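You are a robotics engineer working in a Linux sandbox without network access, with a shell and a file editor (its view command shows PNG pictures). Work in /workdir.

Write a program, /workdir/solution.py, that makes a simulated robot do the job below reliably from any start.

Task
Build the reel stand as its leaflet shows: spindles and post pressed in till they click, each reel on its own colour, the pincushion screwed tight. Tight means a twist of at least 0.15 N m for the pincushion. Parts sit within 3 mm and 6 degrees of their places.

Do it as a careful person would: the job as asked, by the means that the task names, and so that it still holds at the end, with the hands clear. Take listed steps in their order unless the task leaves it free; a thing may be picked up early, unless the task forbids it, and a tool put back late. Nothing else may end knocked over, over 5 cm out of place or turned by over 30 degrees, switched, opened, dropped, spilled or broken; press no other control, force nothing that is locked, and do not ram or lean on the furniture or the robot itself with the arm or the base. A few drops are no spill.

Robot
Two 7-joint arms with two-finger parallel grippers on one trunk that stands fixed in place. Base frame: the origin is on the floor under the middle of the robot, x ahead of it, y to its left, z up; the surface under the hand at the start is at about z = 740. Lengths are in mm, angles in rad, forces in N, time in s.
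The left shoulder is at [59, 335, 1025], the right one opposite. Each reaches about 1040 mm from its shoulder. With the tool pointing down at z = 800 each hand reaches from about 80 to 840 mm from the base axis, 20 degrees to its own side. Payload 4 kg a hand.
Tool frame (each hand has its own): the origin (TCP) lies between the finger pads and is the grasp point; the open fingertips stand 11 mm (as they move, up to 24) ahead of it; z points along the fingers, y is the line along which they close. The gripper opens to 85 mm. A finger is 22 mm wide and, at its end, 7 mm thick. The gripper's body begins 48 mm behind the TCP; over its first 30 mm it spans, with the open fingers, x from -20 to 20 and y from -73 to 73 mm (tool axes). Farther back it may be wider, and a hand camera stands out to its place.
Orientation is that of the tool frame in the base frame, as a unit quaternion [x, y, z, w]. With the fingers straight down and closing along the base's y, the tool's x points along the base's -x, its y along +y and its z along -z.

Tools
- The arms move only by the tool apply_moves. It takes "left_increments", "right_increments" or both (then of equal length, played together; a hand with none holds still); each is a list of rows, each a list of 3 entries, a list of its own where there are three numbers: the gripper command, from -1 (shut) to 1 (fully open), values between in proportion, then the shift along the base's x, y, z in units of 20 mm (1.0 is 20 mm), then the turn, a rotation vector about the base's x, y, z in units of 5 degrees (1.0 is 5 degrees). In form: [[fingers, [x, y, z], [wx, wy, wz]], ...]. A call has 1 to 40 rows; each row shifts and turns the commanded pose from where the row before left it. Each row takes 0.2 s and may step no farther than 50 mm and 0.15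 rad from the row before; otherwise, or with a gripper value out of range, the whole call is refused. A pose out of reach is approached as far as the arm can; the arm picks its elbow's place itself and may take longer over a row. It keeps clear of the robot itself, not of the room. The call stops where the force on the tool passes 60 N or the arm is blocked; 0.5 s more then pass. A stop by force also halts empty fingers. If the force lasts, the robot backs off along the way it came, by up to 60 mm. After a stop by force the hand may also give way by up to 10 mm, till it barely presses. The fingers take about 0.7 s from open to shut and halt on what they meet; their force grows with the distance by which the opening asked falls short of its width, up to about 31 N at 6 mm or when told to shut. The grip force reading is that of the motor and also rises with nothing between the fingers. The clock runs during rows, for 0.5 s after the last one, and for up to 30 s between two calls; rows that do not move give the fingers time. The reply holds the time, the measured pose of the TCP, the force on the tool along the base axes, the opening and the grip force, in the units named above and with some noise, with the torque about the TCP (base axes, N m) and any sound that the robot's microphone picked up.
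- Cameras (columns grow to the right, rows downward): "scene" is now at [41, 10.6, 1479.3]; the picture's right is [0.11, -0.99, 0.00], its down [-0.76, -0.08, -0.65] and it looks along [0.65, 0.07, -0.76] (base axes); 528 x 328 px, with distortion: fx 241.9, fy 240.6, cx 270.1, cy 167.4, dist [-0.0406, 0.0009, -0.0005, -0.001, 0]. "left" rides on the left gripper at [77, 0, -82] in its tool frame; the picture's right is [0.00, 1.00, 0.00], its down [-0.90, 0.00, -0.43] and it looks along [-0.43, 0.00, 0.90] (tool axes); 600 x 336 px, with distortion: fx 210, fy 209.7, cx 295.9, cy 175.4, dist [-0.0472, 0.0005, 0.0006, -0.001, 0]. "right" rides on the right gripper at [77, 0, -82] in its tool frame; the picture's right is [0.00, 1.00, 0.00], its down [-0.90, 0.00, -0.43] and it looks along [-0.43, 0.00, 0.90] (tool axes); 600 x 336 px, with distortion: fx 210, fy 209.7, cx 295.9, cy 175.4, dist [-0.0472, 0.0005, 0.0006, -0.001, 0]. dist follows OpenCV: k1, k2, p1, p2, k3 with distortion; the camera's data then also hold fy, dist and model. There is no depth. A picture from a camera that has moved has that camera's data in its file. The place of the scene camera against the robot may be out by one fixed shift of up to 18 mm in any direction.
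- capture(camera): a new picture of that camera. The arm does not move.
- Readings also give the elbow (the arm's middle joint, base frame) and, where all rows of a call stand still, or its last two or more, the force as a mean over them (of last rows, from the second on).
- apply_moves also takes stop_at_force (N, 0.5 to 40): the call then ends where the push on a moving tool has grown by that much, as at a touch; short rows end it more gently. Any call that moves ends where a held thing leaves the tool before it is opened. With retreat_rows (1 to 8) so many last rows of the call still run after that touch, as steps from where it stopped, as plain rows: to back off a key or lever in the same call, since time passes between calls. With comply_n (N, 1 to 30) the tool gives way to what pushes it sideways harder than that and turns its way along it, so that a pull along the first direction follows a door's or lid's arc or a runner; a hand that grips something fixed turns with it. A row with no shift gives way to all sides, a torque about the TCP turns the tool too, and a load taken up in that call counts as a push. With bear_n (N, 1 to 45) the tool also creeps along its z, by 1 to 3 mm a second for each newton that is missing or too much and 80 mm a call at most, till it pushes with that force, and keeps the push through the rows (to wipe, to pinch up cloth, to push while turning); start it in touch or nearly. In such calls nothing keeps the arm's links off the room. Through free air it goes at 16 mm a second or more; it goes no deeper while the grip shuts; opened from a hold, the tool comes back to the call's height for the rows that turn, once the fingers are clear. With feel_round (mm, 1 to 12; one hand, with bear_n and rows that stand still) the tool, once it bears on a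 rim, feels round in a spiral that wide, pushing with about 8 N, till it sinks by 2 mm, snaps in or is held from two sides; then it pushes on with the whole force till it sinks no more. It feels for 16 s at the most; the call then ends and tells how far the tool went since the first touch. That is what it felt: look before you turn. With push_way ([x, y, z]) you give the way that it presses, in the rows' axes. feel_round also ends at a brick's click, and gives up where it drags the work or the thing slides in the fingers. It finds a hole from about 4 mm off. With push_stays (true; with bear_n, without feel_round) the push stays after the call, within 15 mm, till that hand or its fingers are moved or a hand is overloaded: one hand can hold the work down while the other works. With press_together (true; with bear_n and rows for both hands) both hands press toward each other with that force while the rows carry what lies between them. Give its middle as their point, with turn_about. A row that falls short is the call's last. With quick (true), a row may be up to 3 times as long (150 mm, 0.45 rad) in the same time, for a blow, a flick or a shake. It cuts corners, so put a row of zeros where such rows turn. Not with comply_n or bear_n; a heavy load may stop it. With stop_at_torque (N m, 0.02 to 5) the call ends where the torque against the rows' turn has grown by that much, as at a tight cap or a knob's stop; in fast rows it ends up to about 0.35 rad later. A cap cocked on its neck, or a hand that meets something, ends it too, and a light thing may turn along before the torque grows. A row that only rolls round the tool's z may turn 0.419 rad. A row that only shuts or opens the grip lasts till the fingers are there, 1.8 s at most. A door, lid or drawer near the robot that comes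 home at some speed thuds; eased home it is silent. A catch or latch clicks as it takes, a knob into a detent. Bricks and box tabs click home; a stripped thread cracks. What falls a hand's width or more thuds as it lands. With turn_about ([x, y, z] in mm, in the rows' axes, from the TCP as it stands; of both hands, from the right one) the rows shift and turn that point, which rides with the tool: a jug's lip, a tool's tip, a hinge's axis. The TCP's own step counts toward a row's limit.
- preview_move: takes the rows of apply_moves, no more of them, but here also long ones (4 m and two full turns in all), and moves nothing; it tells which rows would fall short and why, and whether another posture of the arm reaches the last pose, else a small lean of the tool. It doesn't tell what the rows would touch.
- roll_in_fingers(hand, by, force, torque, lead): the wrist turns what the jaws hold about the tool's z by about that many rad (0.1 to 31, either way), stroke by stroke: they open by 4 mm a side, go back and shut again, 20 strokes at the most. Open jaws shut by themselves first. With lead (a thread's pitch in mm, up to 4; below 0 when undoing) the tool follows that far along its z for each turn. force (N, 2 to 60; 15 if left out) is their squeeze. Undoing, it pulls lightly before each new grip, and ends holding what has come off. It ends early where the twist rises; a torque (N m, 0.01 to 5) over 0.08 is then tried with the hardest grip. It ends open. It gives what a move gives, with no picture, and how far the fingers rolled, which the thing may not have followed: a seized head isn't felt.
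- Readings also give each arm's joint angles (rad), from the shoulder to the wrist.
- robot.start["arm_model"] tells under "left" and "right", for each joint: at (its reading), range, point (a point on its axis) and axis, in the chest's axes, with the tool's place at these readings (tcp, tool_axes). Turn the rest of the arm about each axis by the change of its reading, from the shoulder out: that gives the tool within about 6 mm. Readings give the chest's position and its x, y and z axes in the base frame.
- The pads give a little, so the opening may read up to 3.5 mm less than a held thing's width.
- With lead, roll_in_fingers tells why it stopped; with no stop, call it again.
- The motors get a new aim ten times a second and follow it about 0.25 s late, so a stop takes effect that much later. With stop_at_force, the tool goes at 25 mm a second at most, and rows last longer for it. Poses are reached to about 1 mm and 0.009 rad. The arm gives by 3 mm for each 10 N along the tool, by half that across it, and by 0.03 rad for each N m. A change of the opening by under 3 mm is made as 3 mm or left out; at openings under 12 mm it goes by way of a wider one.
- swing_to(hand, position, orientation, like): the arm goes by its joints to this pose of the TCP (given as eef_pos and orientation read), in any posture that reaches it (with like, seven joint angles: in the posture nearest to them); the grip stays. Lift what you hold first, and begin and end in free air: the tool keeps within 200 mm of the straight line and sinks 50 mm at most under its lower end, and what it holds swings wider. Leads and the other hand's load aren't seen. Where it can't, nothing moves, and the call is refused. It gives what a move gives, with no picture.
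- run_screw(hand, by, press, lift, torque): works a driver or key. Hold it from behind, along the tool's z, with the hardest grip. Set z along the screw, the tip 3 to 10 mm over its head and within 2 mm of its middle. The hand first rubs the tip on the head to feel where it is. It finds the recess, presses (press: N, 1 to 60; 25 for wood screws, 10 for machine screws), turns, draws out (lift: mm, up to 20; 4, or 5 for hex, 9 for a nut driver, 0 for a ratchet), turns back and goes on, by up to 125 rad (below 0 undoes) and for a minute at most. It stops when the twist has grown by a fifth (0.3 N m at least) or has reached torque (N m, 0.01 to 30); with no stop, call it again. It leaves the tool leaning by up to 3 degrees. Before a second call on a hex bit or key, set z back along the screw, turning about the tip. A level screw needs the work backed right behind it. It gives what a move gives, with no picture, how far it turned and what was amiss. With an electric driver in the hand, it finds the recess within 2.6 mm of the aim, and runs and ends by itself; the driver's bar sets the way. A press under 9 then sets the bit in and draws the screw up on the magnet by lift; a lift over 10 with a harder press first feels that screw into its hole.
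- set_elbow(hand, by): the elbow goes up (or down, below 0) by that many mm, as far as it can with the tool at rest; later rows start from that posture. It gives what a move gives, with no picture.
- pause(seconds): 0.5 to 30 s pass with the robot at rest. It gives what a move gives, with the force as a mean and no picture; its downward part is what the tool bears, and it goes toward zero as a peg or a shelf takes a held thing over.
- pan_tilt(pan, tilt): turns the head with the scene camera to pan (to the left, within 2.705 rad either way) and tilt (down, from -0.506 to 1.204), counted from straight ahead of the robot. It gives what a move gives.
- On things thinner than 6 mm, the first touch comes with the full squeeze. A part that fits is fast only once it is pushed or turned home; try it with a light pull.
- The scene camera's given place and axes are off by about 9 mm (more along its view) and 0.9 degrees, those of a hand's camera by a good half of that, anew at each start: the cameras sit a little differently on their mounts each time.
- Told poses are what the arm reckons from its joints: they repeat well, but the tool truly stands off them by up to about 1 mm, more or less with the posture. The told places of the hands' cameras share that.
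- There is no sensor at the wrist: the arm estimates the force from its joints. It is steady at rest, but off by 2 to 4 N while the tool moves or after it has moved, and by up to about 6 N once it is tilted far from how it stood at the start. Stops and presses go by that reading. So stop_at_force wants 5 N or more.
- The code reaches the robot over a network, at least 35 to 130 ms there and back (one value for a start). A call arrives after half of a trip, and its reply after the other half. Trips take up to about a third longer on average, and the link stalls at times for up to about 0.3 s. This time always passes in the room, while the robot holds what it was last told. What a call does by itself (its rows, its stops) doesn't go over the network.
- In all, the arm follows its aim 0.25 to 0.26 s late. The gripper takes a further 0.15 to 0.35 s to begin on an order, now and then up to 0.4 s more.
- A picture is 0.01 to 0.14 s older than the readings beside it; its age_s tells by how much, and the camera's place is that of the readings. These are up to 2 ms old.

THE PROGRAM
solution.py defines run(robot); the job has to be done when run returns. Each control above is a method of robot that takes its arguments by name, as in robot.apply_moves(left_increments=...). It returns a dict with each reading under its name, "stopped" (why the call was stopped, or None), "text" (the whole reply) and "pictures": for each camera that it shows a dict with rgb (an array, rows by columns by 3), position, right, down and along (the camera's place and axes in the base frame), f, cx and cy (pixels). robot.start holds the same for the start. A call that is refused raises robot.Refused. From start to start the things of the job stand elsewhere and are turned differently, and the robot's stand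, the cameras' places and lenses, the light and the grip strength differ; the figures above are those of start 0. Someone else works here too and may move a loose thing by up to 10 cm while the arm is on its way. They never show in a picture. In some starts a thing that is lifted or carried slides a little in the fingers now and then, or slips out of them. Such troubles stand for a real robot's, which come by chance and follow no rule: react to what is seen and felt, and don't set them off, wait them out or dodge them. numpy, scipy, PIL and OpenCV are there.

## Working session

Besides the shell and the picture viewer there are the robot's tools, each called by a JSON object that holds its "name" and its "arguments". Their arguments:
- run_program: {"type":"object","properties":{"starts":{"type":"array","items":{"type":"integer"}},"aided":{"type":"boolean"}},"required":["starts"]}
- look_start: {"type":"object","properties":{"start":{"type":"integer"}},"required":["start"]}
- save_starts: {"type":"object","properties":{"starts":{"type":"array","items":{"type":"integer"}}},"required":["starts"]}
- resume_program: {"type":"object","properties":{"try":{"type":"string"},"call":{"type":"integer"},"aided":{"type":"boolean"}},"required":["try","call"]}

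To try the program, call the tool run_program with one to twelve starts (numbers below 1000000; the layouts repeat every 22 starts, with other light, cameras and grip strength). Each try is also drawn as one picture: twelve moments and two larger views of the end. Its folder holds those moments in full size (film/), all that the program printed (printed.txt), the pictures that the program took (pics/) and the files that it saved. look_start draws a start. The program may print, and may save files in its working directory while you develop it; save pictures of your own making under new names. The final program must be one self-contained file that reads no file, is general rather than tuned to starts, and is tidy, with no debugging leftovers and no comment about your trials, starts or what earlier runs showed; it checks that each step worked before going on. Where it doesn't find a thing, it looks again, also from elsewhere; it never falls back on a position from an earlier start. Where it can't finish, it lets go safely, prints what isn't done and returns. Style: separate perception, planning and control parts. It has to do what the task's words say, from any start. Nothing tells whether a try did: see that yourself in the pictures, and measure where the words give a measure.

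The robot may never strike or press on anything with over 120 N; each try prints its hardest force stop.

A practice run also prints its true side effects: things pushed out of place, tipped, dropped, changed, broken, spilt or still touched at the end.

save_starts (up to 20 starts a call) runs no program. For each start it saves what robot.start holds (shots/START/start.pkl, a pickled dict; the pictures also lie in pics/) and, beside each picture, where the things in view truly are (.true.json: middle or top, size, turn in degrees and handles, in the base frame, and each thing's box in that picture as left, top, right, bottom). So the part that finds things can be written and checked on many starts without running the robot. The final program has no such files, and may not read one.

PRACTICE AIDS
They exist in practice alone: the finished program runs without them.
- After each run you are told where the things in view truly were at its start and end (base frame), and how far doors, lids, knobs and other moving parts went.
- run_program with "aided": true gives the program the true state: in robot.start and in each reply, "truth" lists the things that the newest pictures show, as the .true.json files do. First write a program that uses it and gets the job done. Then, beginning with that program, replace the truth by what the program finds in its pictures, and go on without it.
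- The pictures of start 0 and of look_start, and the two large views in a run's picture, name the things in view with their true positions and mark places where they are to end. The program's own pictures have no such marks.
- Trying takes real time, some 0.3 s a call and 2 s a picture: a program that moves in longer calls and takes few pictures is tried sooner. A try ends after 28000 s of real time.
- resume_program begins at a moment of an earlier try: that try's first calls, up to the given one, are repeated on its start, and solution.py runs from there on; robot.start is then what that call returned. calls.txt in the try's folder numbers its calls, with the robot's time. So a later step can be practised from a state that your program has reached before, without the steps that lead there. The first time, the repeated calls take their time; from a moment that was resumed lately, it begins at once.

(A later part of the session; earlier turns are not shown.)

```bash
cd /workdir && cat src/g_job.py
```

```text
# ======================================================================================
# Control: the job
# ======================================================================================

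SEARCH_ORDER = ("disc", "cushion", "reel", "bobbin", "post")
# How far a part goes down from where it meets its peg or hole.
ENGAGED = {"spindle": BASE_TOP - HOLE_FLOOR, "reel": HOLE_FLOOR + SPINDLE_LENGTH - BASE_TOP,
           "post": TENON_TOP - BASE_TOP, "disc": POST_NECK - POST_SHOULDER,
           "bobbin": DISC_HEIGHT - DISC_PLATE, "cushion": THREAD_LENGTH}
# The forces (N) with which a push fit is pressed while it is still in the fingers, and then on its top.
PUSH_FITS = {"spindle": (18, 30), "post": (22,)}
TOP_PRESSES = (28, 40)
LOOSE_FITS = ("reel", "disc", "bobbin")
# The cushion is turned in strokes of several steps under a push of BEARING (N), till the twist
# has grown by TIGHT (N m).
STEP = 14.0
STROKE = 6 * STEP
BEARING = 10.0
TIGHT = 0.3
# Offsets for one attempt after another: at a seat, at a hole of the rack, and of the views of the table.
SEAT_OFFSETS = [(0, 0), (0, 0), (-3, 0), (3, 0)]
RACK_OFFSETS = [(0, 0), (-3, 0), (3, 0), (0, -3), (0, 3), (-6, 0), (6, 0)]
VIEW_SHIFTS = (0, 0, -60, 60, 0, -30, 30)


class Builder:
    def __init__(self, robot):
        self.robot = robot
        self.arms = {side: Arm(robot, side) for side in ("left", "right")}
        self.arm = self.arms["left"]
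        self.base = self.rack = self.table = self.hues = self.origin = None
        self.loose, self.slots, self.twists = [], [], []
        self.failed_rightings = 0

    @property
    def mounted(self):
        return [slot.part for slot in self.slots if slot.part]

    @property
    def things(self):
        return [thing for thing in [self.base, self.rack] + self.loose + self.mounted if thing]

    @property
    def reaches(self):
        return {side: arm.reach for side, arm in self.arms.items()}

    @property
    def turns_left(self):
        return THREAD_LENGTH / THREAD_LEAD - len(self.twists) * STEP / 360

    def missing(self, kind):
        return [slot for slot in self.slots if slot.kind == kind and not slot.part]

    # ---- getting about -----------------------------------------------------------------

    def travel(self, arm, goal):
        """Goes up, across over everything on the way, and down to the goal."""
        if (is_askew(arm.pose) or is_askew(goal)) and (goal.rot * arm.pose.rot.inv()).magnitude() > 0.3:
            self.travel(arm, arm.reach.aloft(arm.pose.rot))
            arm.swing(arm.reach.aloft(goal.rot))
        height = safe_height(arm.pose.pos, goal.pos, max(arm.hang(), arm.hang(goal)), self.things)
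        arm.rise(height)
        over = goal.shifted(max(0, height - goal.pos[2]) * UP)
        try:
            arm.move(over)
        except Trouble:
            if arm.stopped or (arm.held and not arm.holds()):
                raise
            aside = 70 * UP - 60 * heading(arm.reach.bearing(arm.pose.pos))
            arm.move(arm.pose.shifted(aside))
            arm.swing(over.shifted(aside))
            arm.move(over)
        arm.move(goal, pace=25)

    def look_from(self, arm, goal):
        height = safe_height(goal.pos, goal.pos, arm.hang(goal), self.things)
        self.travel(arm, goal.shifted(max(0, height - goal.pos[2]) * UP))
        return arm.look()

    def park(self, arm):
        if not arm.parked:
            self.travel(arm, Pose(np.array([540, arm.sign * 440, TABLE_Z + 250]), hand_turn(0, 15)))
            arm.parked = True

    def use(self, side):
        """Gives one arm the room, with the other out of its way."""
        self.park(self.arms["right" if side == "left" else "left"])
        self.arm = self.arms[side]
        return self.arm

    def use_nearer(self, place):
        return self.use("left" if place[1] > 0 else "right")

    # ---- looking round -----------------------------------------------------------------

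    def sweep_views(self, arm, shift=0.0):
        """Pictures of the arm's half of the table from three places."""
        arm.rise(TABLE_Z + 200)
        arm.ask_opening(85)
        return [self.look_from(arm, Pose(np.array([x - abs(shift), arm.sign * y + shift, TABLE_Z + 245]),
                                         hand_turn(arm.sign * yaw, 25)))
                for x, y, yaw in ((610, 350, 0), (710, 320, 0), (640, 160, -15))]

    def base_views(self, arm, base, yaws):
        bearing = arm.reach.bearing(base.pos)
        return [self.look_from(arm, viewpoint(base(BASE_TOP * UP), bearing + yaw, 30, 290)) for yaw in yaws]

    def calibrated_views(self, arm):
        """Sets the mount of the arm's camera; gives the views taken for that and the base's pose."""
        views = []
        for shift, yaws in ((0, (-35, 35)), (-70, (-20, 20)), (70, (-50, 0))):
            views += self.sweep_views(arm, shift)
            base = spot_base(views)
            if base is not None:
                views += self.base_views(arm, base, yaws)
                arm.mount, base, error = calibrate(views, base)
                if error < 0.3:
                    return views, base
        raise Trouble(f"the {arm.side} camera doesn't find the base")

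    def survey(self):
        for arm in self.arms.values():
            arm.swing(Pose(np.array([610, arm.sign * 350, TABLE_Z + 245]), hand_turn(0, 25)))
        views, _ = self.calibrated_views(self.arms["right"])
        more, base = self.calibrated_views(self.use("left"))
        views += more
        self.base = Thing("base", align_with_tenon(views, base))
        self.slots = list_slots(self.base)
        self.table = find_table(views, self.base.pose)
        self.hues = thread_hues(views, self.base.pose)
        if not self.take_stock(views):
            self.look_again(None, 30)

    def take_stock(self, views, lost=None):
        """Finds what is still to be mounted, with a thorough search for the lost kind; tells if that is all."""
        self.loose = []
        self.rack = find_rack(views) or self.rack
        for kind in SEARCH_ORDER:
            if self.missing(kind):
                self.loose += find_things(views, kind, len(self.missing(kind)), self.table, self.things, kind == lost)
        if self.rack:
            self.loose += find_spindles(views, self.rack, len(self.missing("spindle")), self.table,
                                        self.things, lost == "spindle")
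        reels = [thing for thing in self.loose if thing.kind == "reel"]
        if reels:
            name_reels(views, reels, self.hues, [slot.ring for slot in self.missing("reel")], self.things)
        return len(self.loose) + len(self.mounted) == len(self.slots)

    def look_again(self, kind, shift):
        """Looks over the whole table anew, and from other places too if something isn't found."""
        views = []
        for aside in (shift, 45 - abs(shift)):
            for side in sorted(self.arms, key=lambda side: side != self.arm.side):
                views += self.sweep_views(self.use(side), aside)
            self.seek_stand(nearest_views(views, self.base.top, 2))
            if self.take_stock(views, kind):
                break

    def seek_stand(self, views):
        pose, met = find_stand(views, self.base, self.mounted)
        if met > SURE:
            self.move_stand(pose)

    def track_stand(self, view):
        """Brings the poses of the base and of all on it up to date; tells whether the view shows it."""
        held = [Thing(self.arm.held.kind, view.tool * self.arm.held.pose)] if self.arm.held else []
        pose, met = fit_stand([view], self.base, self.mounted, self.loose + held)
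        if met > SURE:
            self.move_stand(pose)
        return met > SURE

    def move_stand(self, pose):
        change = pose * self.base.pose.inv()
        for thing in [self.base] + self.mounted:
            thing.pose = change * thing.pose

    # ---- taking a thing ----------------------------------------------------------------

    def confirm(self, arm, thing, reach, least):
        """Measures a thing from close by, and tells how far it stands from where it was thought."""
        view, before = arm.look(), thing.top
        if thing.kind == "spindle" and not thing.lies:
            pose, met = settle_spindle(view, thing, reach)
        else:
            pose, met = settle([view], thing, reach, self.things)
        if met < least:
            raise Trouble(f"the {thing.kind} isn't where it was")
        thing.pose = pose
        return np.linalg.norm(thing.top - before)

    def seize(self, arm, thing, grasp, width, opening):
        """Comes down over a thing and grips it; grasp gives the tool's pose for where it is by now."""
        above = max(thing.top[2] + 14 - (grasp().pos[2] - arm.hang(grasp())), 30) * UP
        arm.ask_opening(opening)
        self.travel(arm, grasp().shifted(above))
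        self.confirm(arm, thing, 9, FAIR if thing.kind == "post" else SURE)
        arm.move(grasp().shifted(above), within=1.5)
        for pace, radius in ((5, 0), (3, 0), (3, 2), (3, 3)):
            if arm.off(grasp()) > 2.5:
                if radius:
                    arm.wiggle(radius)
                arm.feel_to(grasp(), pace)
        if arm.pose.pos[2] - grasp().pos[2] > 2.5:
            raise Trouble(f"the fingers met something beside the {thing.kind}")
        if not thing.lies and self.confirm(arm, thing, 4, FAIR) > 3:
            raise Trouble(f"the {thing.kind} has moved")
        arm.move(grasp(), within=1.5)
        if thing.lies and thing.kind == "spindle":
            arm.feel_down(arm.pose.pos[2] - 2.5, 2.5)
        arm.grip(thing, width)
        self.loose.remove(thing)

    def take(self, thing, seat):
        """Picks up a standing thing in a way that suits its seat too; gives the arm that holds it."""
        grip = GRIPS[thing.kind]
        plan = plan_transfer(self.reaches, thing, seat, self.things, self.table,
                             STROKE / 2 if thing.kind == "cushion" else 0)
        if plan is None:
            raise Trouble(f"no arm reaches the {thing.kind}")
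        arm = self.use(plan.side)
        pads = plan.hold.inv()(PAD_MIDDLE)[2]

        def grasp():
            yaw = plan.yaw + (wrap(thing.pose.yaw - plan.yaw, 90) if thing.kind in SYMMETRY else 0)
            return upright(thing.pose(pads * UP) - pads * UP, yaw) * plan.hold.inv()

        self.seize(arm, thing, grasp, grip.width, grip.opening)
        arm.held.pose = centred_hold(arm.pose, thing.pose, pads)
        self.origin = upright(thing.pose.pos, (arm.pose * arm.held.pose).yaw)
        arm.rise(arm.pose.pos[2] + 26, pace=9)
        return arm

    def set_down(self, arm, place):
        """Lowers the held thing to a place, feeling for the hole in the rack, and lets go."""
        tool = place * arm.held.pose.inv()
        into_rack = arm.held.kind == "spindle" and place.tilt < 45
        self.travel(arm, tool.shifted(36 * UP))
        for offset in RACK_OFFSETS:
            arm.rise(tool.pos[2] + 30, pace=10)
            arm.move(tool.shifted(turn(tool.yaw).apply([*offset, 30])), pace=10, within=1)
            arm.feel_down(tool.pos[2] - 2, 2)
            print(len(self.robot.log), "set down", arm.held.kind, offset, round(arm.pose.pos[2] - tool.pos[2], 1))  # DEBUG
            if not into_rack or arm.pose.pos[2] - tool.pos[2] < 6:
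                break
        else:
            raise Trouble("the spindle doesn't go into the rack")
        arm.release()
        arm.rise(arm.pose.pos[2] + 60, pace=10)

    # ---- a thing that has fallen over --------------------------------------------------

    def inspect(self, thing):
        """Measures a fallen thing from close by; tells whether it is really there."""
        arm = self.use_nearer(thing.middle)
        bearing, aside = arm.reach.bearing(thing.middle), thing.pose.rot.apply([0, 45, 0])
        views = [self.look_from(arm, viewpoint(thing.middle + way * aside, bearing + 30 * way, 25, 150))
                 for way in (-1, 0, 1)]
        thing.pose, met = settle_fallen(views, thing, self.things)
        print(len(self.robot.log), "inspect", thing.kind, thing.middle.round(), round(met, 2))  # DEBUG
        if thing.kind == "spindle":
            thing.pose = dome_first(views, thing, self.base.pose.pos - self.rack.pose.pos)
        return met > SURE

    def make_room(self, thing):
        """Puts a standing thing aside if it keeps the hands from a fallen one."""
        plans = plan_righting(self.reaches, thing, self.things, self.table)
        if plans and plans[0].cost < CRAMPED:
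            return
        other = find_hindrance(self.reaches, thing, self.loose, self.things, self.table)
        if other:
            print(len(self.robot.log), "make room", other.kind, other.middle.round())  # DEBUG
            spot = upright(free_spots(self.arm.reach, self.things, self.table)[0])
            arm = self.take(other, spot)
            _, yaw = best_stance(arm.reach, other.kind, spot, arm.held.pose, self.things, self.table, 60)
            other.pose = upright(spot.pos, yaw)
            self.set_down(arm, other.pose)
            self.loose.append(other)

    def right(self, thing):
        """Stands a lying thing up, if need be after laying it in a better place; gives the plan that did it."""
        for _ in range(1 if thing.propped else 2):
            plans = plan_righting(self.reaches, thing, self.things, self.table)
            if not plans:
                break
            plan = plans[self.failed_rightings % len(plans)]
            print(len(self.robot.log), "right", thing.kind, thing.middle.round(), plan.side, round(plan.cost, 1), "lean", round((plan.start * plan.grasp).tilt - 180), plan.width, "to", plan.goal.pos.round(), round(plan.goal.tilt))  # DEBUG
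            arm, hold, thing.pose = self.use(plan.side), plan.grasp.inv(), plan.start
            self.failed_rightings += 1
            self.seize(arm, thing, lambda: thing.pose * plan.grasp, plan.width, plan.opening)
            arm.held.pose = hold.shifted((arm.held.middle - replace(thing, pose=hold).middle) * [1, 0, 1])
            self.origin, thing.pose = arm.pose * arm.held.pose, plan.goal
            arm.rise(arm.pose.pos[2] + 26, pace=9)
            self.set_down(arm, plan.goal)
            self.loose.append(thing)
            self.failed_rightings = 0
            if not thing.lies:
                return plan
        return None

    def descend(self, arm, tool, opening):
        arm.ask_opening(opening)
        self.travel(arm, tool.shifted(60 * UP))
        arm.feel_to(tool, 5)

    def stands_on_foot(self, spindle):
        """Looks from close by which end of a spindle in the rack is up."""
        arm, grip = self.use_nearer(spindle.top), GRIPS["spindle"]
        hold = nominal_hold("spindle", grip.pitch, grip.heights[0])
        others = [thing for thing in self.things if thing is not spindle]
        _, yaw = best_stance(arm.reach, "spindle", spindle.pose, hold, others, self.table, 60)
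        self.descend(arm, upright(spindle.pose.pos, yaw) * hold.inv(), grip.opening)
        return shows_dome(arm.look(), spindle)

    def stand_up(self, thing):
        """Stands a fallen thing up again; a spindle that is then on its head is laid back and taken anew."""
        if not self.inspect(thing):
            self.loose.remove(thing)
            return
        self.make_room(thing)
        plan = self.right(thing)
        if plan and thing.kind == "spindle" and not self.stands_on_foot(thing):
            arm = self.use(plan.side)
            self.descend(arm, plan.goal * plan.grasp, plan.opening)
            arm.grip(thing, plan.width)
            arm.rise(arm.pose.pos[2] + 26, pace=9)
            self.set_down(arm, self.origin)
            thing.pose = replace(thing, pose=self.origin).end_for_end
            self.right(thing)

    # ---- putting it on the stand -------------------------------------------------------

    def gauge(self, arm):
        """Touches the base's top with the held spindle's foot, to learn how far it has slid."""
        level = self.base.pose.pos[2] + BASE_TOP - 0.5
        arm.feel_down(arm.pose.pos[2] - (arm.pose * arm.held.pose).pos[2] + level - 12, 1.5)
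        foot = arm.pose * arm.held.pose
        print(len(self.robot.log), "gauged", round(level - foot.pos[2], 1))  # DEBUG
        arm.held.pose = arm.pose.inv() * foot.shifted((level - foot.pos[2]) * UP)

    def aim(self, arm, slot, yaw, in_doubt):
        """Looks at the held thing and its seat from just above; gives the tool's seated pose."""
        part = arm.held

        def seated():
            turned = wrap(slot.seat.yaw - yaw, 90) if part.kind in SYMMETRY else 0
            return upright(slot.seat.pos, yaw + turned) * part.pose.inv()

        lift = ENGAGED[part.kind] + 30
        back = -16 * heading(yaw) if part.kind == "spindle" else 0
        gauged = False
        for _ in range(3):
            self.travel(arm, seated().shifted(lift * UP + back))
            view = arm.look()
            hold, met = fit_held(view, part.kind, part.pose, gauged)
            slid = np.linalg.norm(hold.pos - part.pose.pos) > 2.5
            print(f"{len(self.robot.log) - 1} {part.kind} {met:.2f}", np.round(turn(-view.tool.yaw).apply((view.tool * hold).pos - (view.tool * part.pose).pos), 1)) if met < 0.5 or slid else 0  # DEBUG
            if not self.track_stand(view):
                self.seek_stand(self.base_views(arm, self.base.pose, (0,)))
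            elif part.kind == "spindle" and not gauged and (slid or in_doubt):
                self.gauge(arm)
                gauged = True
            else:
                break
        else:
            raise Trouble("the stand isn't where it was")
        if met > FAIR:
            part.pose = hold
        if part.kind == "bobbin":
            disc = slot.carrier.part
            pose, met = settle([view], disc, 2, self.things + [Thing("bobbin", view.tool * part.pose)])
            if met > SURE:
                disc.pose = pose
        return seated()

    @staticmethod
    def catch_thread(arm):
        """Gives the held cushion a short turn under a light push; tells whether the thread took."""
        start, axis = arm.pose, (arm.pose * arm.held.pose).pos
        arm.follow(*(start.turned(turn(-angle), axis).shifted(-3 * UP) for angle in range(0, 31, 5)),
                   bearing=True)
        arm.ease()
        if arm.is_held_down():
            return True
        arm.follow(start, bearing=True)
        arm.ease()
        return False

    def start_on_seat(self, arm, slot, yaw):
        """Brings the held thing onto its peg or into its hole; gives the tool's seated pose."""
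        depth, clicks = ENGAGED[slot.kind], arm.clicks
        for attempt, offset in enumerate(SEAT_OFFSETS):
            seated = self.aim(arm, slot, yaw, attempt == 1).shifted(turn(yaw).apply([*offset, 0]))
            arm.approach(seated.shifted((depth + (20 if slot.kind == "disc" else 10)) * UP))
            for radius in (0, 1.5, 2.5):
                if radius:
                    print(f"{len(self.robot.log)} wiggle {slot.kind} {radius} at {arm.pose.pos[2] - seated.pos[2] - depth:.1f}") if radius > 2 else 0  # DEBUG
                    arm.wiggle(radius)
                arm.feel_to(seated.shifted((depth - 12) * UP), 1.5)
                inside = seated.pos[2] + depth - arm.pose.pos[2] > 7 or arm.clicks > clicks
                if self.catch_thread(arm) if slot.kind == "cushion" else inside:
                    return seated
            arm.rise(seated.pos[2] + depth + 12, pace=10)
        raise Trouble(f"the {slot.kind} doesn't go onto its seat")

    @staticmethod
    def slide_home(arm, seated):
        """Lowers the held thing along its peg."""
        arm.feel_down(seated.pos[2] - 1, 4)
        if arm.pose.pos[2] - seated.pos[2] > 3:
            print("high", arm.held.kind, round(arm.pose.pos[2] - seated.pos[2], 1))  # DEBUG
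            arm.wiggle(1.5)
            arm.feel_down(seated.pos[2] - 1, 4)

    def sits(self, arm, part):
        """Looks whether a part is where it was left, and measures it."""
        for yaw in (None, -25, 25):
            view = arm.look() if yaw is None else \
                self.look_from(arm, viewpoint(part.top, arm.reach.bearing(part.top) + yaw, 40, 170))
            if not self.track_stand(view):
                self.seek_stand([view])
            pose = find_in_place(view, part, self.things)
            if pose:
                part.pose = pose
                return True
        return False

    def insert(self, arm, slot):
        """Brings the held thing onto its seat and as far home as the fingers can."""
        part, clicks = arm.held, arm.clicks
        sweep = 15 if part.kind == "cushion" else 0
        _, yaw = best_stance(arm.reach, part.kind, slot.seat, part.pose, self.things, self.table, 60, sweep)
        seated = self.start_on_seat(arm, slot, yaw + sweep)
        for force in PUSH_FITS.get(part.kind, ()):
            if arm.clicks == clicks:
                arm.press(force, max(arm.pose.pos[2] - seated.pos[2], 0))
        if part.kind in LOOSE_FITS:
            self.slide_home(arm, seated)

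    def put(self, arm, slot):
        """Mounts the held thing and looks whether it sits, also if it has slipped out right over its seat."""
        part, clicks = arm.held, arm.clicks
        try:
            self.insert(arm, slot)
        except Trouble:
            over_seat = np.linalg.norm(((arm.pose * part.pose).pos - slot.seat.pos)[:2]) < 5
            if not over_seat or arm.holds_loose():
                raise
        arm.release()
        part.pose = slot.seat.shifted((part.kind == "cushion") * THREAD_LENGTH * UP)
        arm.rise(part.top[2] + arm.hang() + 35, pace=15)
        clicked = part.kind in PUSH_FITS and arm.clicks > clicks
        slot.part, slot.side, slot.home = part, arm.side, clicked or part.kind in LOOSE_FITS
        if not self.sits(arm, part) and not clicked:
            slot.part, slot.home = None, False
            raise Trouble(f"the {part.kind} isn't on its seat")

    # ---- making it fast ----------------------------------------------------------------

    def press_on_top(self, slot):
        """Presses a push fit home with the shut fingers of the nearer arm; tells whether it clicked."""
        part = slot.part
        arm = self.use_nearer(part.top)
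        clicks = arm.clicks
        if np.linalg.norm(arm.pose.pos[:2] - part.top[:2]) > 50:
            self.look_from(arm, viewpoint(part.top, arm.reach.bearing(part.top), 25, 170))
            self.sits(arm, part)
        tool = pressing_pose(arm.reach, part.top)
        arm.set_opening(0)
        arm.move(tool.shifted(20 * UP), pace=15, within=1.5)
        arm.feel_down(tool.pos[2] - 3, 2)
        for force in TOP_PRESSES:
            if arm.clicks == clicks:
                arm.press(force, 5)
        arm.move(tool.shifted(35 * UP), pace=15)
        arm.set_opening(60)
        print(len(self.robot.log), "pressed on", part.kind, arm.clicks > clicks)  # DEBUG
        self.sits(arm, part)
        return arm.clicks > clicks

    def stroke(self, arm, slot):
        """Turns the gripped cushion on by one stroke; tells whether it came tight.

        The hand bears down meanwhile, so that the stand doesn't turn along. The twist is read after
        each step and set against what the arm has read while the cushion ran freely.
        """
        start, axis, twists = arm.pose, slot.seat.pos, self.twists
        pressed = start.shifted(-BEARING / SPRING * UP)
        arm.follow(pressed, pace=5, bearing=True)
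        for angle in np.arange(STEP, STROKE + 1, STEP):
            arm.follow(pressed.turned(turn(-angle), axis), bearing=True)
            twists.append(arm.twist)
            if self.turns_left < 0.2 and np.mean(twists[-2:]) - np.median(twists) > TIGHT:
                print(len(self.robot.log), "tight", len(twists) * STEP, np.round(twists[-5:] - np.median(twists), 2), round(np.max(np.convolve(twists[:-6] - np.median(twists), [0.5, 0.5])), 2))  # DEBUG
                arm.ease()
                return True
        arm.ease()
        felt = still_point(start, arm.pose, axis[2] + CUSHION_RIM / 2)
        self.move_stand(self.base.pose.shifted(np.clip(felt - axis, -3, 3) * [1, 1, 0]))
        return False

    def tighten(self, slot):
        """Turns the cushion down its thread, stroke by stroke; tells whether it came tight."""
        arm = self.use(slot.side)
        hold, yaw = screwing_stance(arm.reach, slot.part, self.things, self.table, STROKE / 2)

        def tool(angle):
            foot = slot.seat.pos + max(self.turns_left, 0) * THREAD_LEAD * UP
            return upright(foot, yaw + STROKE / 2 - angle) * hold.inv()

        arm.ask_opening(GRIPS["cushion"].opening)
        self.travel(arm, tool(0).shifted(45 * UP))
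        arm.feel_to(tool(0), 5)
        while self.turns_left > -3:
            arm.grip(slot.part, GRIPS["cushion"].width)
            tight = self.stroke(arm, slot)
            arm.release()
            if tight:
                return True
            arm.follow(*map(tool, np.arange(STROKE - STEP, -1, -STEP)))
        return False

    # ---- the whole job -----------------------------------------------------------------

    def let_go(self):
        """Frees the hand: a loose thing goes back to its place or else straight down, a mounted one stays."""
        arm = self.arm
        with suppress(Trouble):
            if arm.holds_loose():
                try:
                    self.set_down(arm, self.origin)
                except Trouble:
                    if arm.held and arm.holds():
                        arm.feel_down(TABLE_Z, 4)
        if arm.held:
            arm.release()

    def fill(self, slot):
        """Fits the part for one slot; after any trouble it frees the hand, looks round and tries anew."""
        lost = False
        for attempt, shift in enumerate(VIEW_SHIFTS):
            try:
                if lost:
                    self.let_go()
                    self.look_again(slot.kind, shift)
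                    lost = False
                for thing in [thing for thing in self.loose if thing.lies]:
                    self.stand_up(thing)
                if not slot.part:
                    self.put(self.take(choose(self.loose, slot, attempt), slot.seat), slot)
                if not slot.home:
                    slot.home = self.tighten(slot) if slot.kind == "cushion" else self.press_on_top(slot)
                if slot.home:
                    return
            except (Trouble, self.robot.Refused) as trouble:
                print(f"Looking again: {trouble}")
                print("  at", len(self.robot.log))  # DEBUG
                lost = True
        raise Trouble(f"the {slot.kind} couldn't be fitted")

    def build(self):
        self.survey()
        for slot in self.slots:
            self.fill(slot)

    def withdraw(self):
        for step in [self.let_go] + [partial(self.park, arm) for arm in self.arms.values()]:
            try:
                step()
            except (Trouble, self.robot.Refused) as trouble:
                print(f"While withdrawing: {trouble}")


def run(robot):
    builder = Builder(robot)
    try:
        builder.build()
    except (Trouble, robot.Refused) as trouble:
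        left = Counter(slot.kind for slot in builder.slots if not slot.home)
        print(f"Stopped: {trouble}. Not done:", ", ".join(f"{n} x {kind}" for kind, n in left.items()) or "all")
    finally:
        builder.withdraw()
```

```bash
cd /workdir && cat src/a_model.py src/b_view.py
```

```text
"""Builds the reel stand: spindles, reels, post, bobbin disc, bobbins, pincushion.

Lengths are in mm and angles in degrees unless a name says otherwise. The file has four parts:
the shapes of things and hands, perception, planning and control.
"""
from collections import Counter
from contextlib import suppress
from copy import copy
from dataclasses import dataclass, field, replace
from functools import cache, cached_property, partial, reduce
from itertools import product
from operator import itemgetter

import cv2
import numpy as np
from scipy import ndimage
from scipy.optimize import least_squares, linear_sum_assignment
from scipy.spatial.transform import Rotation

# ======================================================================================
# Shapes
# ======================================================================================

UP = np.array([0.0, 0.0, 1.0])
TABLE_Z = 740.0
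BASE_TOP = 22.0
TENON_TOP = 37.0
HOLE_FLOOR = 8.5
HOLE_CIRCLE = 78.0
PIN_CIRCLE = 38.0
RACK_TOP = 26.0
RACK_FLOOR = 6.0
RACK_PITCH = 40.0
SPINDLE_LENGTH = 75.0
REEL_HEIGHT = 46.0
FLANGE = 4.0
POST_SHOULDER = 95.0
POST_NECK = 115.0
POST_HEIGHT = 129.0
DISC_PLATE = 8.0
DISC_HEIGHT = 23.5
BOBBIN_HEIGHT = 11.5
CUSHION_RIM = 25.0
CUSHION_HEIGHT = 41.0
CUSHION_SEAT = 118.3
THREAD_LENGTH = 7.5
THREAD_LEAD = 1.25


def heading(angle):
    """Level unit vector(s) at that angle from the x axis."""
    angle = np.radians(angle)
    return np.stack([np.cos(angle), np.sin(angle), np.zeros_like(angle)], -1)


def turn(angle):
    return Rotation.from_euler("z", angle, degrees=True)


def tipping(axis):
    """The shortest turn that brings the vertical onto an axis."""
    normal = np.cross(UP, axis)
    sine = np.linalg.norm(normal)
    return Rotation.from_rotvec(normal / (sine + 1e-12) * np.arctan2(sine, axis[2]))


def wrap(angle, period=360.0):
    return (angle + period / 2) % period - period / 2


@dataclass(frozen=True)
class Pose:
    pos: np.ndarray
    rot: Rotation = field(default_factory=Rotation.identity)

    def __call__(self, points):
        return np.asarray(points, float) @ self.rot.as_matrix().T + self.pos

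    def __mul__(self, other):
        return Pose(self(other.pos), self.rot * other.rot)

    def inv(self):
        return Pose(-self.rot.inv().apply(self.pos), self.rot.inv())

    def shifted(self, by):
        return Pose(self.pos + by, self.rot)

    def turned(self, rot, about):
        return Pose(about + rot.apply(self.pos - about), rot * self.rot)

    @property
    def yaw(self):
        x_axis = self.rot.apply([1, 0, 0])
        return np.degrees(np.arctan2(x_axis[1], x_axis[0]))

    @property
    def tilt(self):
        return np.degrees(np.arccos(np.clip(self.rot.apply(UP)[2], -1, 1)))


def upright(pos, yaw=0.0):
    return Pose(np.array(pos, float), turn(yaw))


def still_point(start, end, height):
    """The point at that height about which a thing has turned from one pose to another."""
    change = end * start.inv()
    rows = change.rot.as_matrix()[:2]
    return np.r_[np.linalg.solve(np.eye(2) - rows[:, :2], rows[:, 2] * height + change.pos[:2]), height]


@dataclass(frozen=True)
class Solid:
    """An upright cylinder (one half width) or box (two) in a thing's own frame."""
    half: tuple
    low: float
    high: float
    at: tuple = (0.0, 0.0)

    def distance(self, points):
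        flat = np.abs(points[..., :2] - self.at)
        if len(self.half) == 1:
            flat = np.linalg.norm(flat, axis=-1, keepdims=True)
        height = np.maximum(self.low - points[..., 2:], points[..., 2:] - self.high)
        out = np.concatenate([flat - self.half, height], -1)
        return np.linalg.norm(np.maximum(out, 0), axis=-1) + np.minimum(out.max(-1), 0)

    def cuts(self, points, eye):
        """Which lines of sight from the points to an eye pass through the solid."""
        middle = np.array([*self.at, (self.low + self.high) / 2])
        half = np.array([self.half[0], self.half[-1], (self.high - self.low) / 2]) - 0.15
        start, sight = points - middle, eye - points + 1e-9
        ends = np.stack([(-half - start) / sight, (half - start) / sight])
        enter = np.maximum(ends.min(0).max(-1), 1.5 / np.linalg.norm(sight, axis=-1))
        leave = np.minimum(ends.max(0).min(-1), 1)
        if len(self.half) == 2:
            return enter < leave
        start, sight = start[:, :2], sight[:, :2]
        closest = np.clip(-(start * sight).sum(1) / (sight * sight).sum(1), enter, leave)
        return (enter < leave) & (np.linalg.norm(start + closest[:, None] * sight, axis=1) < half[0])


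PINS = PIN_CIRCLE * heading(np.arange(4) * 90.0)
HOLES = HOLE_CIRCLE * heading(np.arange(6) * 60.0)
SOLIDS = {
    "base": [Solid((105,), 0, BASE_TOP), Solid((8, 8), BASE_TOP, TENON_TOP)],
    "rack": [Solid((122, 20), 0, RACK_TOP)],
    "spindle": [Solid((4,), 1, SPINDLE_LENGTH - 4), Solid((0.5,), 0, SPINDLE_LENGTH)],
    "reel": [Solid((18,), 0, FLANGE), Solid((16.5,), FLANGE, REEL_HEIGHT - FLANGE),
             Solid((18,), REEL_HEIGHT - FLANGE, REEL_HEIGHT)],
    "post": [Solid((14, 14), 0, POST_SHOULDER), Solid((8, 8), POST_SHOULDER, POST_NECK - 1.5),
             Solid((3.8,), POST_NECK - 1.5, POST_HEIGHT)],
    "disc": [Solid((52,), 0, DISC_PLATE), Solid((14, 14), DISC_PLATE, DISC_HEIGHT)]
            + [Solid((2.5,), DISC_PLATE, DISC_HEIGHT, tuple(pin[:2])) for pin in PINS],
    "bobbin": [Solid((10.5,), 0, BOBBIN_HEIGHT)],
    "cushion": [Solid((22,), 0, CUSHION_RIM), Solid((18,), CUSHION_RIM, 34),
                Solid((12,), 34, CUSHION_HEIGHT)],
}


@dataclass(eq=False)
class Thing:
    """A part; the origin of its pose is the middle of its foot. A reel knows its ring's number."""
    kind: str
    pose: Pose
    ring: int = -1

    def distance(self, points):
        local = self.pose.inv()(points)
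        return np.min([solid.distance(local) for solid in SOLIDS[self.kind]], 0)

    def hides(self, points, eye):
        inverse = self.pose.inv()
        points, eye = inverse(points), inverse(eye)
        return np.any([solid.cuts(points, eye) for solid in SOLIDS[self.kind]], 0)

    @property
    def height(self):
        return max(solid.high for solid in SOLIDS[self.kind])

    @property
    def radius(self):
        return np.linalg.norm(SOLIDS[self.kind][0].half)

    @property
    def lies(self):
        return self.pose.tilt > 45

    @property
    def propped(self):
        return self.lies and abs(self.pose.tilt - 90) > 10

    @property
    def middle(self):
        return self.pose(self.height / 2 * UP)

    @property
    def top(self):
        return self.middle + self.radius * UP if self.lies else self.pose(self.height * UP)

    @property
    def end_for_end(self):
        """Its pose with foot and top swapped."""
        return self.pose * Pose(self.height * UP, Rotation.from_quat([1, 0, 0, 0]))


def lying(kind, place, yaw, lean=0.0):
    """A thing on its side, with its middle over a place and its top toward yaw, raised by lean."""
    thing = Thing(kind, Pose(place, turn(yaw) * Rotation.from_euler("y", 90 - lean, degrees=True)))
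    height = SOLIDS[kind][0].half[0] + abs(thing.middle - place)[2]
    thing.pose = thing.pose.shifted(place - thing.middle + height * UP)
    return thing


PAD_MIDDLE = np.array([0.0, 0.0, 5.5])
CAMERA_PLACE = np.array([77.0, 0.0, -82.0])
CAMERA_AXIS = np.array([-0.43, 0.0, 0.9])


def finger_advance(opening):
    """How far the fingers stand ahead of their fully open place."""
    return min(13.3, np.sqrt(57.15 ** 2 - (opening / 2 - 4.9) ** 2) - 43.05)


def fingertips(opening):
    """The two corners of the pads' front edge, seen along the line on which they close."""
    return np.array([[x, 0, 11 + finger_advance(opening)] for x in (-11, 11)])


def block(front, back, steps):
    """Points filling a block between two faces (half width in x, least y, most y, z)."""
    u, v, w = np.meshgrid(np.linspace(-1, 1, steps[0]), np.linspace(0, 1, steps[1]),
                          np.linspace(0, 1, steps[2]))
    half, y0, y1, z = (np.outer(1 - w.ravel(), front) + np.outer(w.ravel(), back)).T
    return np.stack([u.ravel() * half, y0 + v.ravel() * (y1 - y0), z], -1)


def finger_blocks(opening):
    """The links of both fingers as clouds of points in the tool frame."""
    y, z = opening / 2, finger_advance(opening)
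    links = [block((11, y, y + 7.5, z + 11), (11, y, y + 7.5, z - 27), (5, 2, 7)),
             block((8, y + 7, y + 13, z + 1), (8, y + 7, y + 15, z - 22), (3, 2, 4)),
             block((14, y + 1, y + 16, z - 26), (14, y + 1, y + 32, z - 42), (4, 4, 3)),
             block((20, y + 1, y + 14, z - 30), (20, 7, 22, -80), (5, 3, 7)),
             block((14, y + 14, y + 32, z - 36), (14, 48, 72, -85), (4, 3, 6))]
    return [link * [1, side, 1] for link in links for side in (1, -1)]


@cache
def hand_points(opening):
    """Fingers, palm, wrist and camera as one cloud of points in the tool frame."""
    palm = block((20, -40, 40, -50), (38, -45, 45, -90), (5, 7, 4))
    wrist = block((42, -42, 42, -90), (50, -50, 50, -320), (5, 5, 10))
    camera = block((18, -25, 25, -72), (18, -25, 25, -110), (3, 4, 3)) + [80, 0, 0]
    return np.vstack(finger_blocks(opening) + [palm, wrist, camera])


# ======================================================================================
# Perception: pictures, edges and the fitting of outlines
# ======================================================================================

WOOD = np.array([0.75, 0.57, 0.34])
CHANNELS = {
    "any": lambda rgb: rgb,
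    "light": lambda rgb: rgb.mean(-1, keepdims=True),
    "dark": lambda rgb: -rgb.mean(-1, keepdims=True),
    "blue": lambda rgb: rgb[..., 2:],
    "brass": lambda rgb: -rgb[..., 2:],
    "green": lambda rgb: rgb[..., 1:2],
    "yellow": lambda rgb: rgb[..., 1:2] - rgb[..., 2:],
    "vivid": lambda rgb: np.ptp(rgb, axis=-1, keepdims=True),
    "dull": lambda rgb: -np.ptp(rgb, axis=-1, keepdims=True),
    "pink": lambda rgb: np.minimum(rgb[..., :1] + rgb[..., 2:] - 2 * rgb[..., 1:2], 0.25),
    "wood": lambda rgb: -np.linalg.norm(rgb - WOOD, axis=-1, keepdims=True),
}


class View:
    """A hand camera's picture with the pose of the tool that carried it."""

    def __init__(self, picture, tool, opening, mount):
        self.tool, self.opening = tool, opening
        axes = np.array([picture["right"], picture["down"], picture["along"]], float).T
        self.told = Pose(np.array(picture["position"], float), Rotation.from_matrix(axes))
        self.focal = np.array([picture["f"], picture.get("fy", picture["f"])])
        self.centre = np.array([picture["cx"], picture["cy"]])
        self.dist = np.array(picture.get("dist", np.zeros(5)), float)
        self.rgb = cv2.GaussianBlur(np.asarray(picture["rgb"], np.float32) / 255, (0, 0), 0.6)
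        self.set_mount(mount)
        self.balance()

    def set_mount(self, mount):
        """Corrects the camera's told pose by a shift and a turn in its own axes."""
        self.camera = self.told * Pose(mount[:3], Rotation.from_rotvec(mount[3:]))
        self.axes = self.camera.rot.as_matrix()
        self.__dict__.pop("free", None)

    @cached_property
    def free(self):
        """1 where the picture isn't covered by the hand, else 0."""
        free = np.pad(np.ones(np.subtract(self.rgb.shape[:2], 4), np.float32), 2)
        for link in finger_blocks(self.opening) + [block((0, -40, 40, -60), (35, -40, 40, -66), (3, 9, 2))]:
            hull = cv2.convexHull(self.project(self.tool(link)).round().astype(np.int32))
            cv2.fillConvexPoly(free, hull, 0)
        return free

    def balance(self):
        """Takes out exposure and colour cast by the wood of the table."""
        pixels = self.project(plane(np.arange(520, 840, 5), np.arange(-450, 450, 5), TABLE_Z))
        rgb = self.sample(pixels)[self.sample(pixels, self.free) > 0.5] + 1e-3
        green, blue = rgb[:, 1] / rgb[:, 0], rgb[:, 2] / rgb[:, 0]
        wood = rgb[(abs(green - 0.76) < 0.14) & (abs(blue - 0.45) < 0.17) & (rgb[:, 0] > 0.35)]
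        if len(wood) > 100:
            self.rgb *= (WOOD / np.median(wood, 0)).astype(np.float32)

    def project(self, points):
        local = (points - self.camera.pos) @ self.axes
        depth = np.maximum(local[..., 2], 1)
        x, y = local[..., 0] / depth, local[..., 1] / depth
        r2 = np.minimum(x * x + y * y, 5)
        k1, k2, p1, p2, k3 = self.dist
        gain = 1 + r2 * (k1 + r2 * (k2 + r2 * k3))
        bent = np.stack([x * gain + 2 * p1 * x * y + p2 * (r2 + 2 * x * x),
                         y * gain + 2 * p2 * x * y + p1 * (r2 + 2 * y * y)], -1)
        return bent * self.focal + self.centre

    def sample(self, pixels, image=None):
        image = self.rgb if image is None else image
        pixels = np.clip(pixels, -9, 9999).astype(np.float32)
        grid = pixels if pixels.ndim == 3 else pixels.reshape(-1, 1, 2)
        values = cv2.remap(image, grid, None, cv2.INTER_LINEAR)
        return values.reshape(pixels.shape[:-1] + image.shape[2:])

    def shows(self, points, things=()):
        """Which of the points are in the picture and behind neither a finger nor a thing."""
        seen = self.sample(self.project(points), self.free) > 0.9
        for thing in things:
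            seen &= ~thing.hides(points, self.camera.pos)
        return seen


def plane(xs, ys, z):
    return np.stack(np.broadcast_arrays(xs[:, None], ys[None, :], z), -1).astype(float)


@dataclass
class Edge:
    """Points along an outline. Seen from above, the channel is higher to the left of it."""
    points: np.ndarray
    tangents: np.ndarray
    channel: str = "any"
    reach: float = np.inf

    def seen_from(self, eye):
        return self


@dataclass
class Dome:
    """The outline of an upright spheroid, which depends on where it is seen from."""
    radius: float
    rise: float
    z: float
    channel: str

    def seen_from(self, eye):
        half = np.array([self.radius, self.radius, self.rise])
        eye = (eye - self.z * UP) / half
        away = np.linalg.norm(eye)
        facing = tipping(eye)
        rim = circle(np.sqrt(1 - away ** -2), 1 / away)
        return Edge(facing.apply(rim.points) * half + self.z * UP, facing.apply(rim.tangents), self.channel)


@dataclass
class Flank:
    """One side of a cylinder's outline, or of a band that spreads less far round toward the eye."""
    radius: float
    low: float
    high: float
    side: int
    channel: str
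    spread: float

    def seen_from(self, eye):
        spread = min(np.arccos(min(self.radius / np.hypot(*eye[:2]), 1)), np.radians(self.spread))
        foot = self.radius * heading(np.degrees(np.arctan2(eye[1], eye[0]) + self.side * spread))
        return line(*[foot + self.low * UP, foot + self.high * UP][::self.side], self.channel, 12)


def flanks(radius, low, high, channel="any", spread=90):
    return [Flank(radius, low, high, side, channel, spread) for side in (1, -1)]


def circle(radius, z, channel="any", at=(0, 0, 0), count=36):
    angles = np.arange(count) * 360.0 / count
    points = np.add(at, radius * heading(angles) + z * UP)
    return Edge(points, heading(angles + 90), channel, radius)


def line(start, end, channel="any", count=8):
    start, span = np.array(start, float), np.subtract(end, start)
    points = start + np.linspace(0.12, 0.88, count)[:, None] * span
    return Edge(points, np.tile(span / np.linalg.norm(span), (count, 1)), channel)


def corners(half, z):
    return np.array([[1, -1, 0], [1, 1, 0], [-1, 1, 0], [-1, -1, 0]]) * half + z * UP


def square(half, z, channel="any", count=8):
    ends = corners(half, z)
    return [line(ends[k - 1], ends[k], channel, count) for k in range(4)]


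def uprights(half, low, high, count=10):
    return [line(a, b, count=count) for a, b in zip(corners(half, low), corners(half, high))]


def in_sight(view, edges, pose, things):
    """The stretches of the edges that the view shows."""
    eye = pose.inv()(view.camera.pos)
    edges = [edge.seen_from(eye) for edge in edges]
    seen = view.shows(pose(np.vstack([edge.points for edge in edges])), things)
    parts = np.split(seen, np.cumsum([len(edge.points) for edge in edges])[:-1])
    return [replace(edge, points=edge.points[part], tangents=edge.tangents[part])
            for edge, part in zip(edges, parts) if part.any()]


def normals(view, points, tangents):
    """Pixels of the points and the directions, in the picture, to the right of the edge."""
    pixels = view.project(points)
    along = view.project(points + 0.1 * tangents) - pixels
    along /= np.linalg.norm(along, axis=-1, keepdims=True) + 1e-9
    return pixels, np.stack([-along[..., 1], along[..., 0]], -1)


def contrast(view, pixels, across, channel):
    """The step in the channel across an edge at these pixels."""
    step = CHANNELS[channel](view.sample(pixels - across)) \
        - CHANNELS[channel](view.sample(pixels + across))
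    return np.linalg.norm(step, axis=-1) / np.sqrt(3) if channel == "any" else step[..., 0]


def trace(view, edges, pose, reach):
    """Finds each edge point in the picture, up to reach mm across the edge."""
    found = []
    for edge in edges:
        points = pose(edge.points)
        pixels, across = normals(view, points, pose.rot.apply(edge.tangents))
        scale = view.focal[0] / np.linalg.norm(points.mean(0) - view.camera.pos)
        span = max(1.5, min(reach, edge.reach) * scale)
        steps = np.arange(-np.ceil(2 * span), np.ceil(2 * span) + 1) / 2
        probes = pixels[:, None] + across[:, None] * steps[:, None]
        strength = contrast(view, probes, across[:, None], edge.channel)
        left, mid, right = strength[:, :-2], strength[:, 1:-1], strength[:, 2:]
        peaks = np.where((mid >= left) & (mid > right), np.maximum(mid, 0), 0)
        best = (peaks * np.exp(-0.7 * (steps[1:-1] / span) ** 2)).argmax(1)
        left, mid, right, peak = (a[np.arange(len(best)), best] for a in (left, mid, right, peaks))
        shift = 0.25 * (right - left) / np.maximum(2 * mid - left - right, 1e-6)
        offset = steps[1:-1][best] + np.clip(shift, -0.25, 0.25)
        found.append((edge.points, pixels + across * offset[:, None], across,
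                      np.clip((peak - 0.012) / 0.06, 0, 1)))
    return [np.concatenate(column) for column in zip(*found)]


def play(shift=(0, 0, 0), swing=(0, 0, 0), axes=Rotation.identity()):
    """The ways a pose may be off: expected shifts and turns along and about the axes."""
    ways = np.kron(np.eye(2), axes.as_matrix().T) * np.r_[shift, np.radians(swing)][:, None]
    return ways[ways.any(1)]


def fit(views, edges, pose, ways, reach, things=(), kind=None, pivot=None):
    """Moves a pose till its edges lie on those in the views.

    Gives the pose and the share of the visible edge points that were met.
    """
    pivot = pose.pos if pivot is None else pivot

    def moved(x):
        twist = x @ ways
        return pose.turned(Rotation.from_rotvec(twist[3:]), pivot).shifted(twist[:3])

    def misses(x, traces):
        now = moved(x)
        return np.concatenate([((view.project(now(points)) - pixels) * across).sum(1)
                               for view, (points, pixels, across, _) in traces])

    x = np.zeros(len(ways))
    for span, spread in ((reach, 2.0), (reach / 2, 1.0), (reach / 4, 0.6), (0, 0.5)):
        now = moved(x)
        hiding = list(things) + ([Thing(kind, now)] if kind else [])
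        seen = [(view, in_sight(view, edges, now, hiding)) for view in views]
        traces = [(view, trace(view, part, now, span)) for view, part in seen if part]
        if sum(len(found[0]) for _, found in traces) < 8:
            return pose, 0.0
        strength = np.concatenate([found[3] for _, found in traces])
        for _ in range(5):
            miss = misses(x, traces)
            slope = np.stack([misses(x + 1e-3 * e, traces) - miss for e in np.eye(len(x))], 1) * 1e3
            weight = strength / (1 + (miss / spread) ** 2) / spread ** 2
            x = x - np.linalg.solve(slope.T * weight @ slope + np.eye(len(x)),
                                    slope.T * weight @ miss + x)
    return moved(x), float(np.mean(strength * (abs(misses(x, traces)) < 1)))


def edge_scores(views, edges, pose, shifts, things=(), kind=None):
    """How well the edges meet the views for each of many shifts of the pose."""
    total, count = np.zeros(len(shifts)), 0
    hiding = list(things) + ([Thing(kind, pose)] if kind else [])
    for view in views:
        for edge in in_sight(view, edges, pose, hiding):
            points = pose(edge.points) + shifts[:, None]
            pixels, across = normals(view, points, pose.rot.apply(edge.tangents))
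            total += np.clip(contrast(view, pixels, across, edge.channel), -0.1, 0.1).sum(1)
            count += len(edge.points)
    return 10 * total / max(count, 8)


def around(reach, step=1.0):
    """Level shifts on a grid."""
    steps = np.arange(-reach, reach + step / 2, step)
    return plane(steps, steps, 0).reshape(-1, 3)
```

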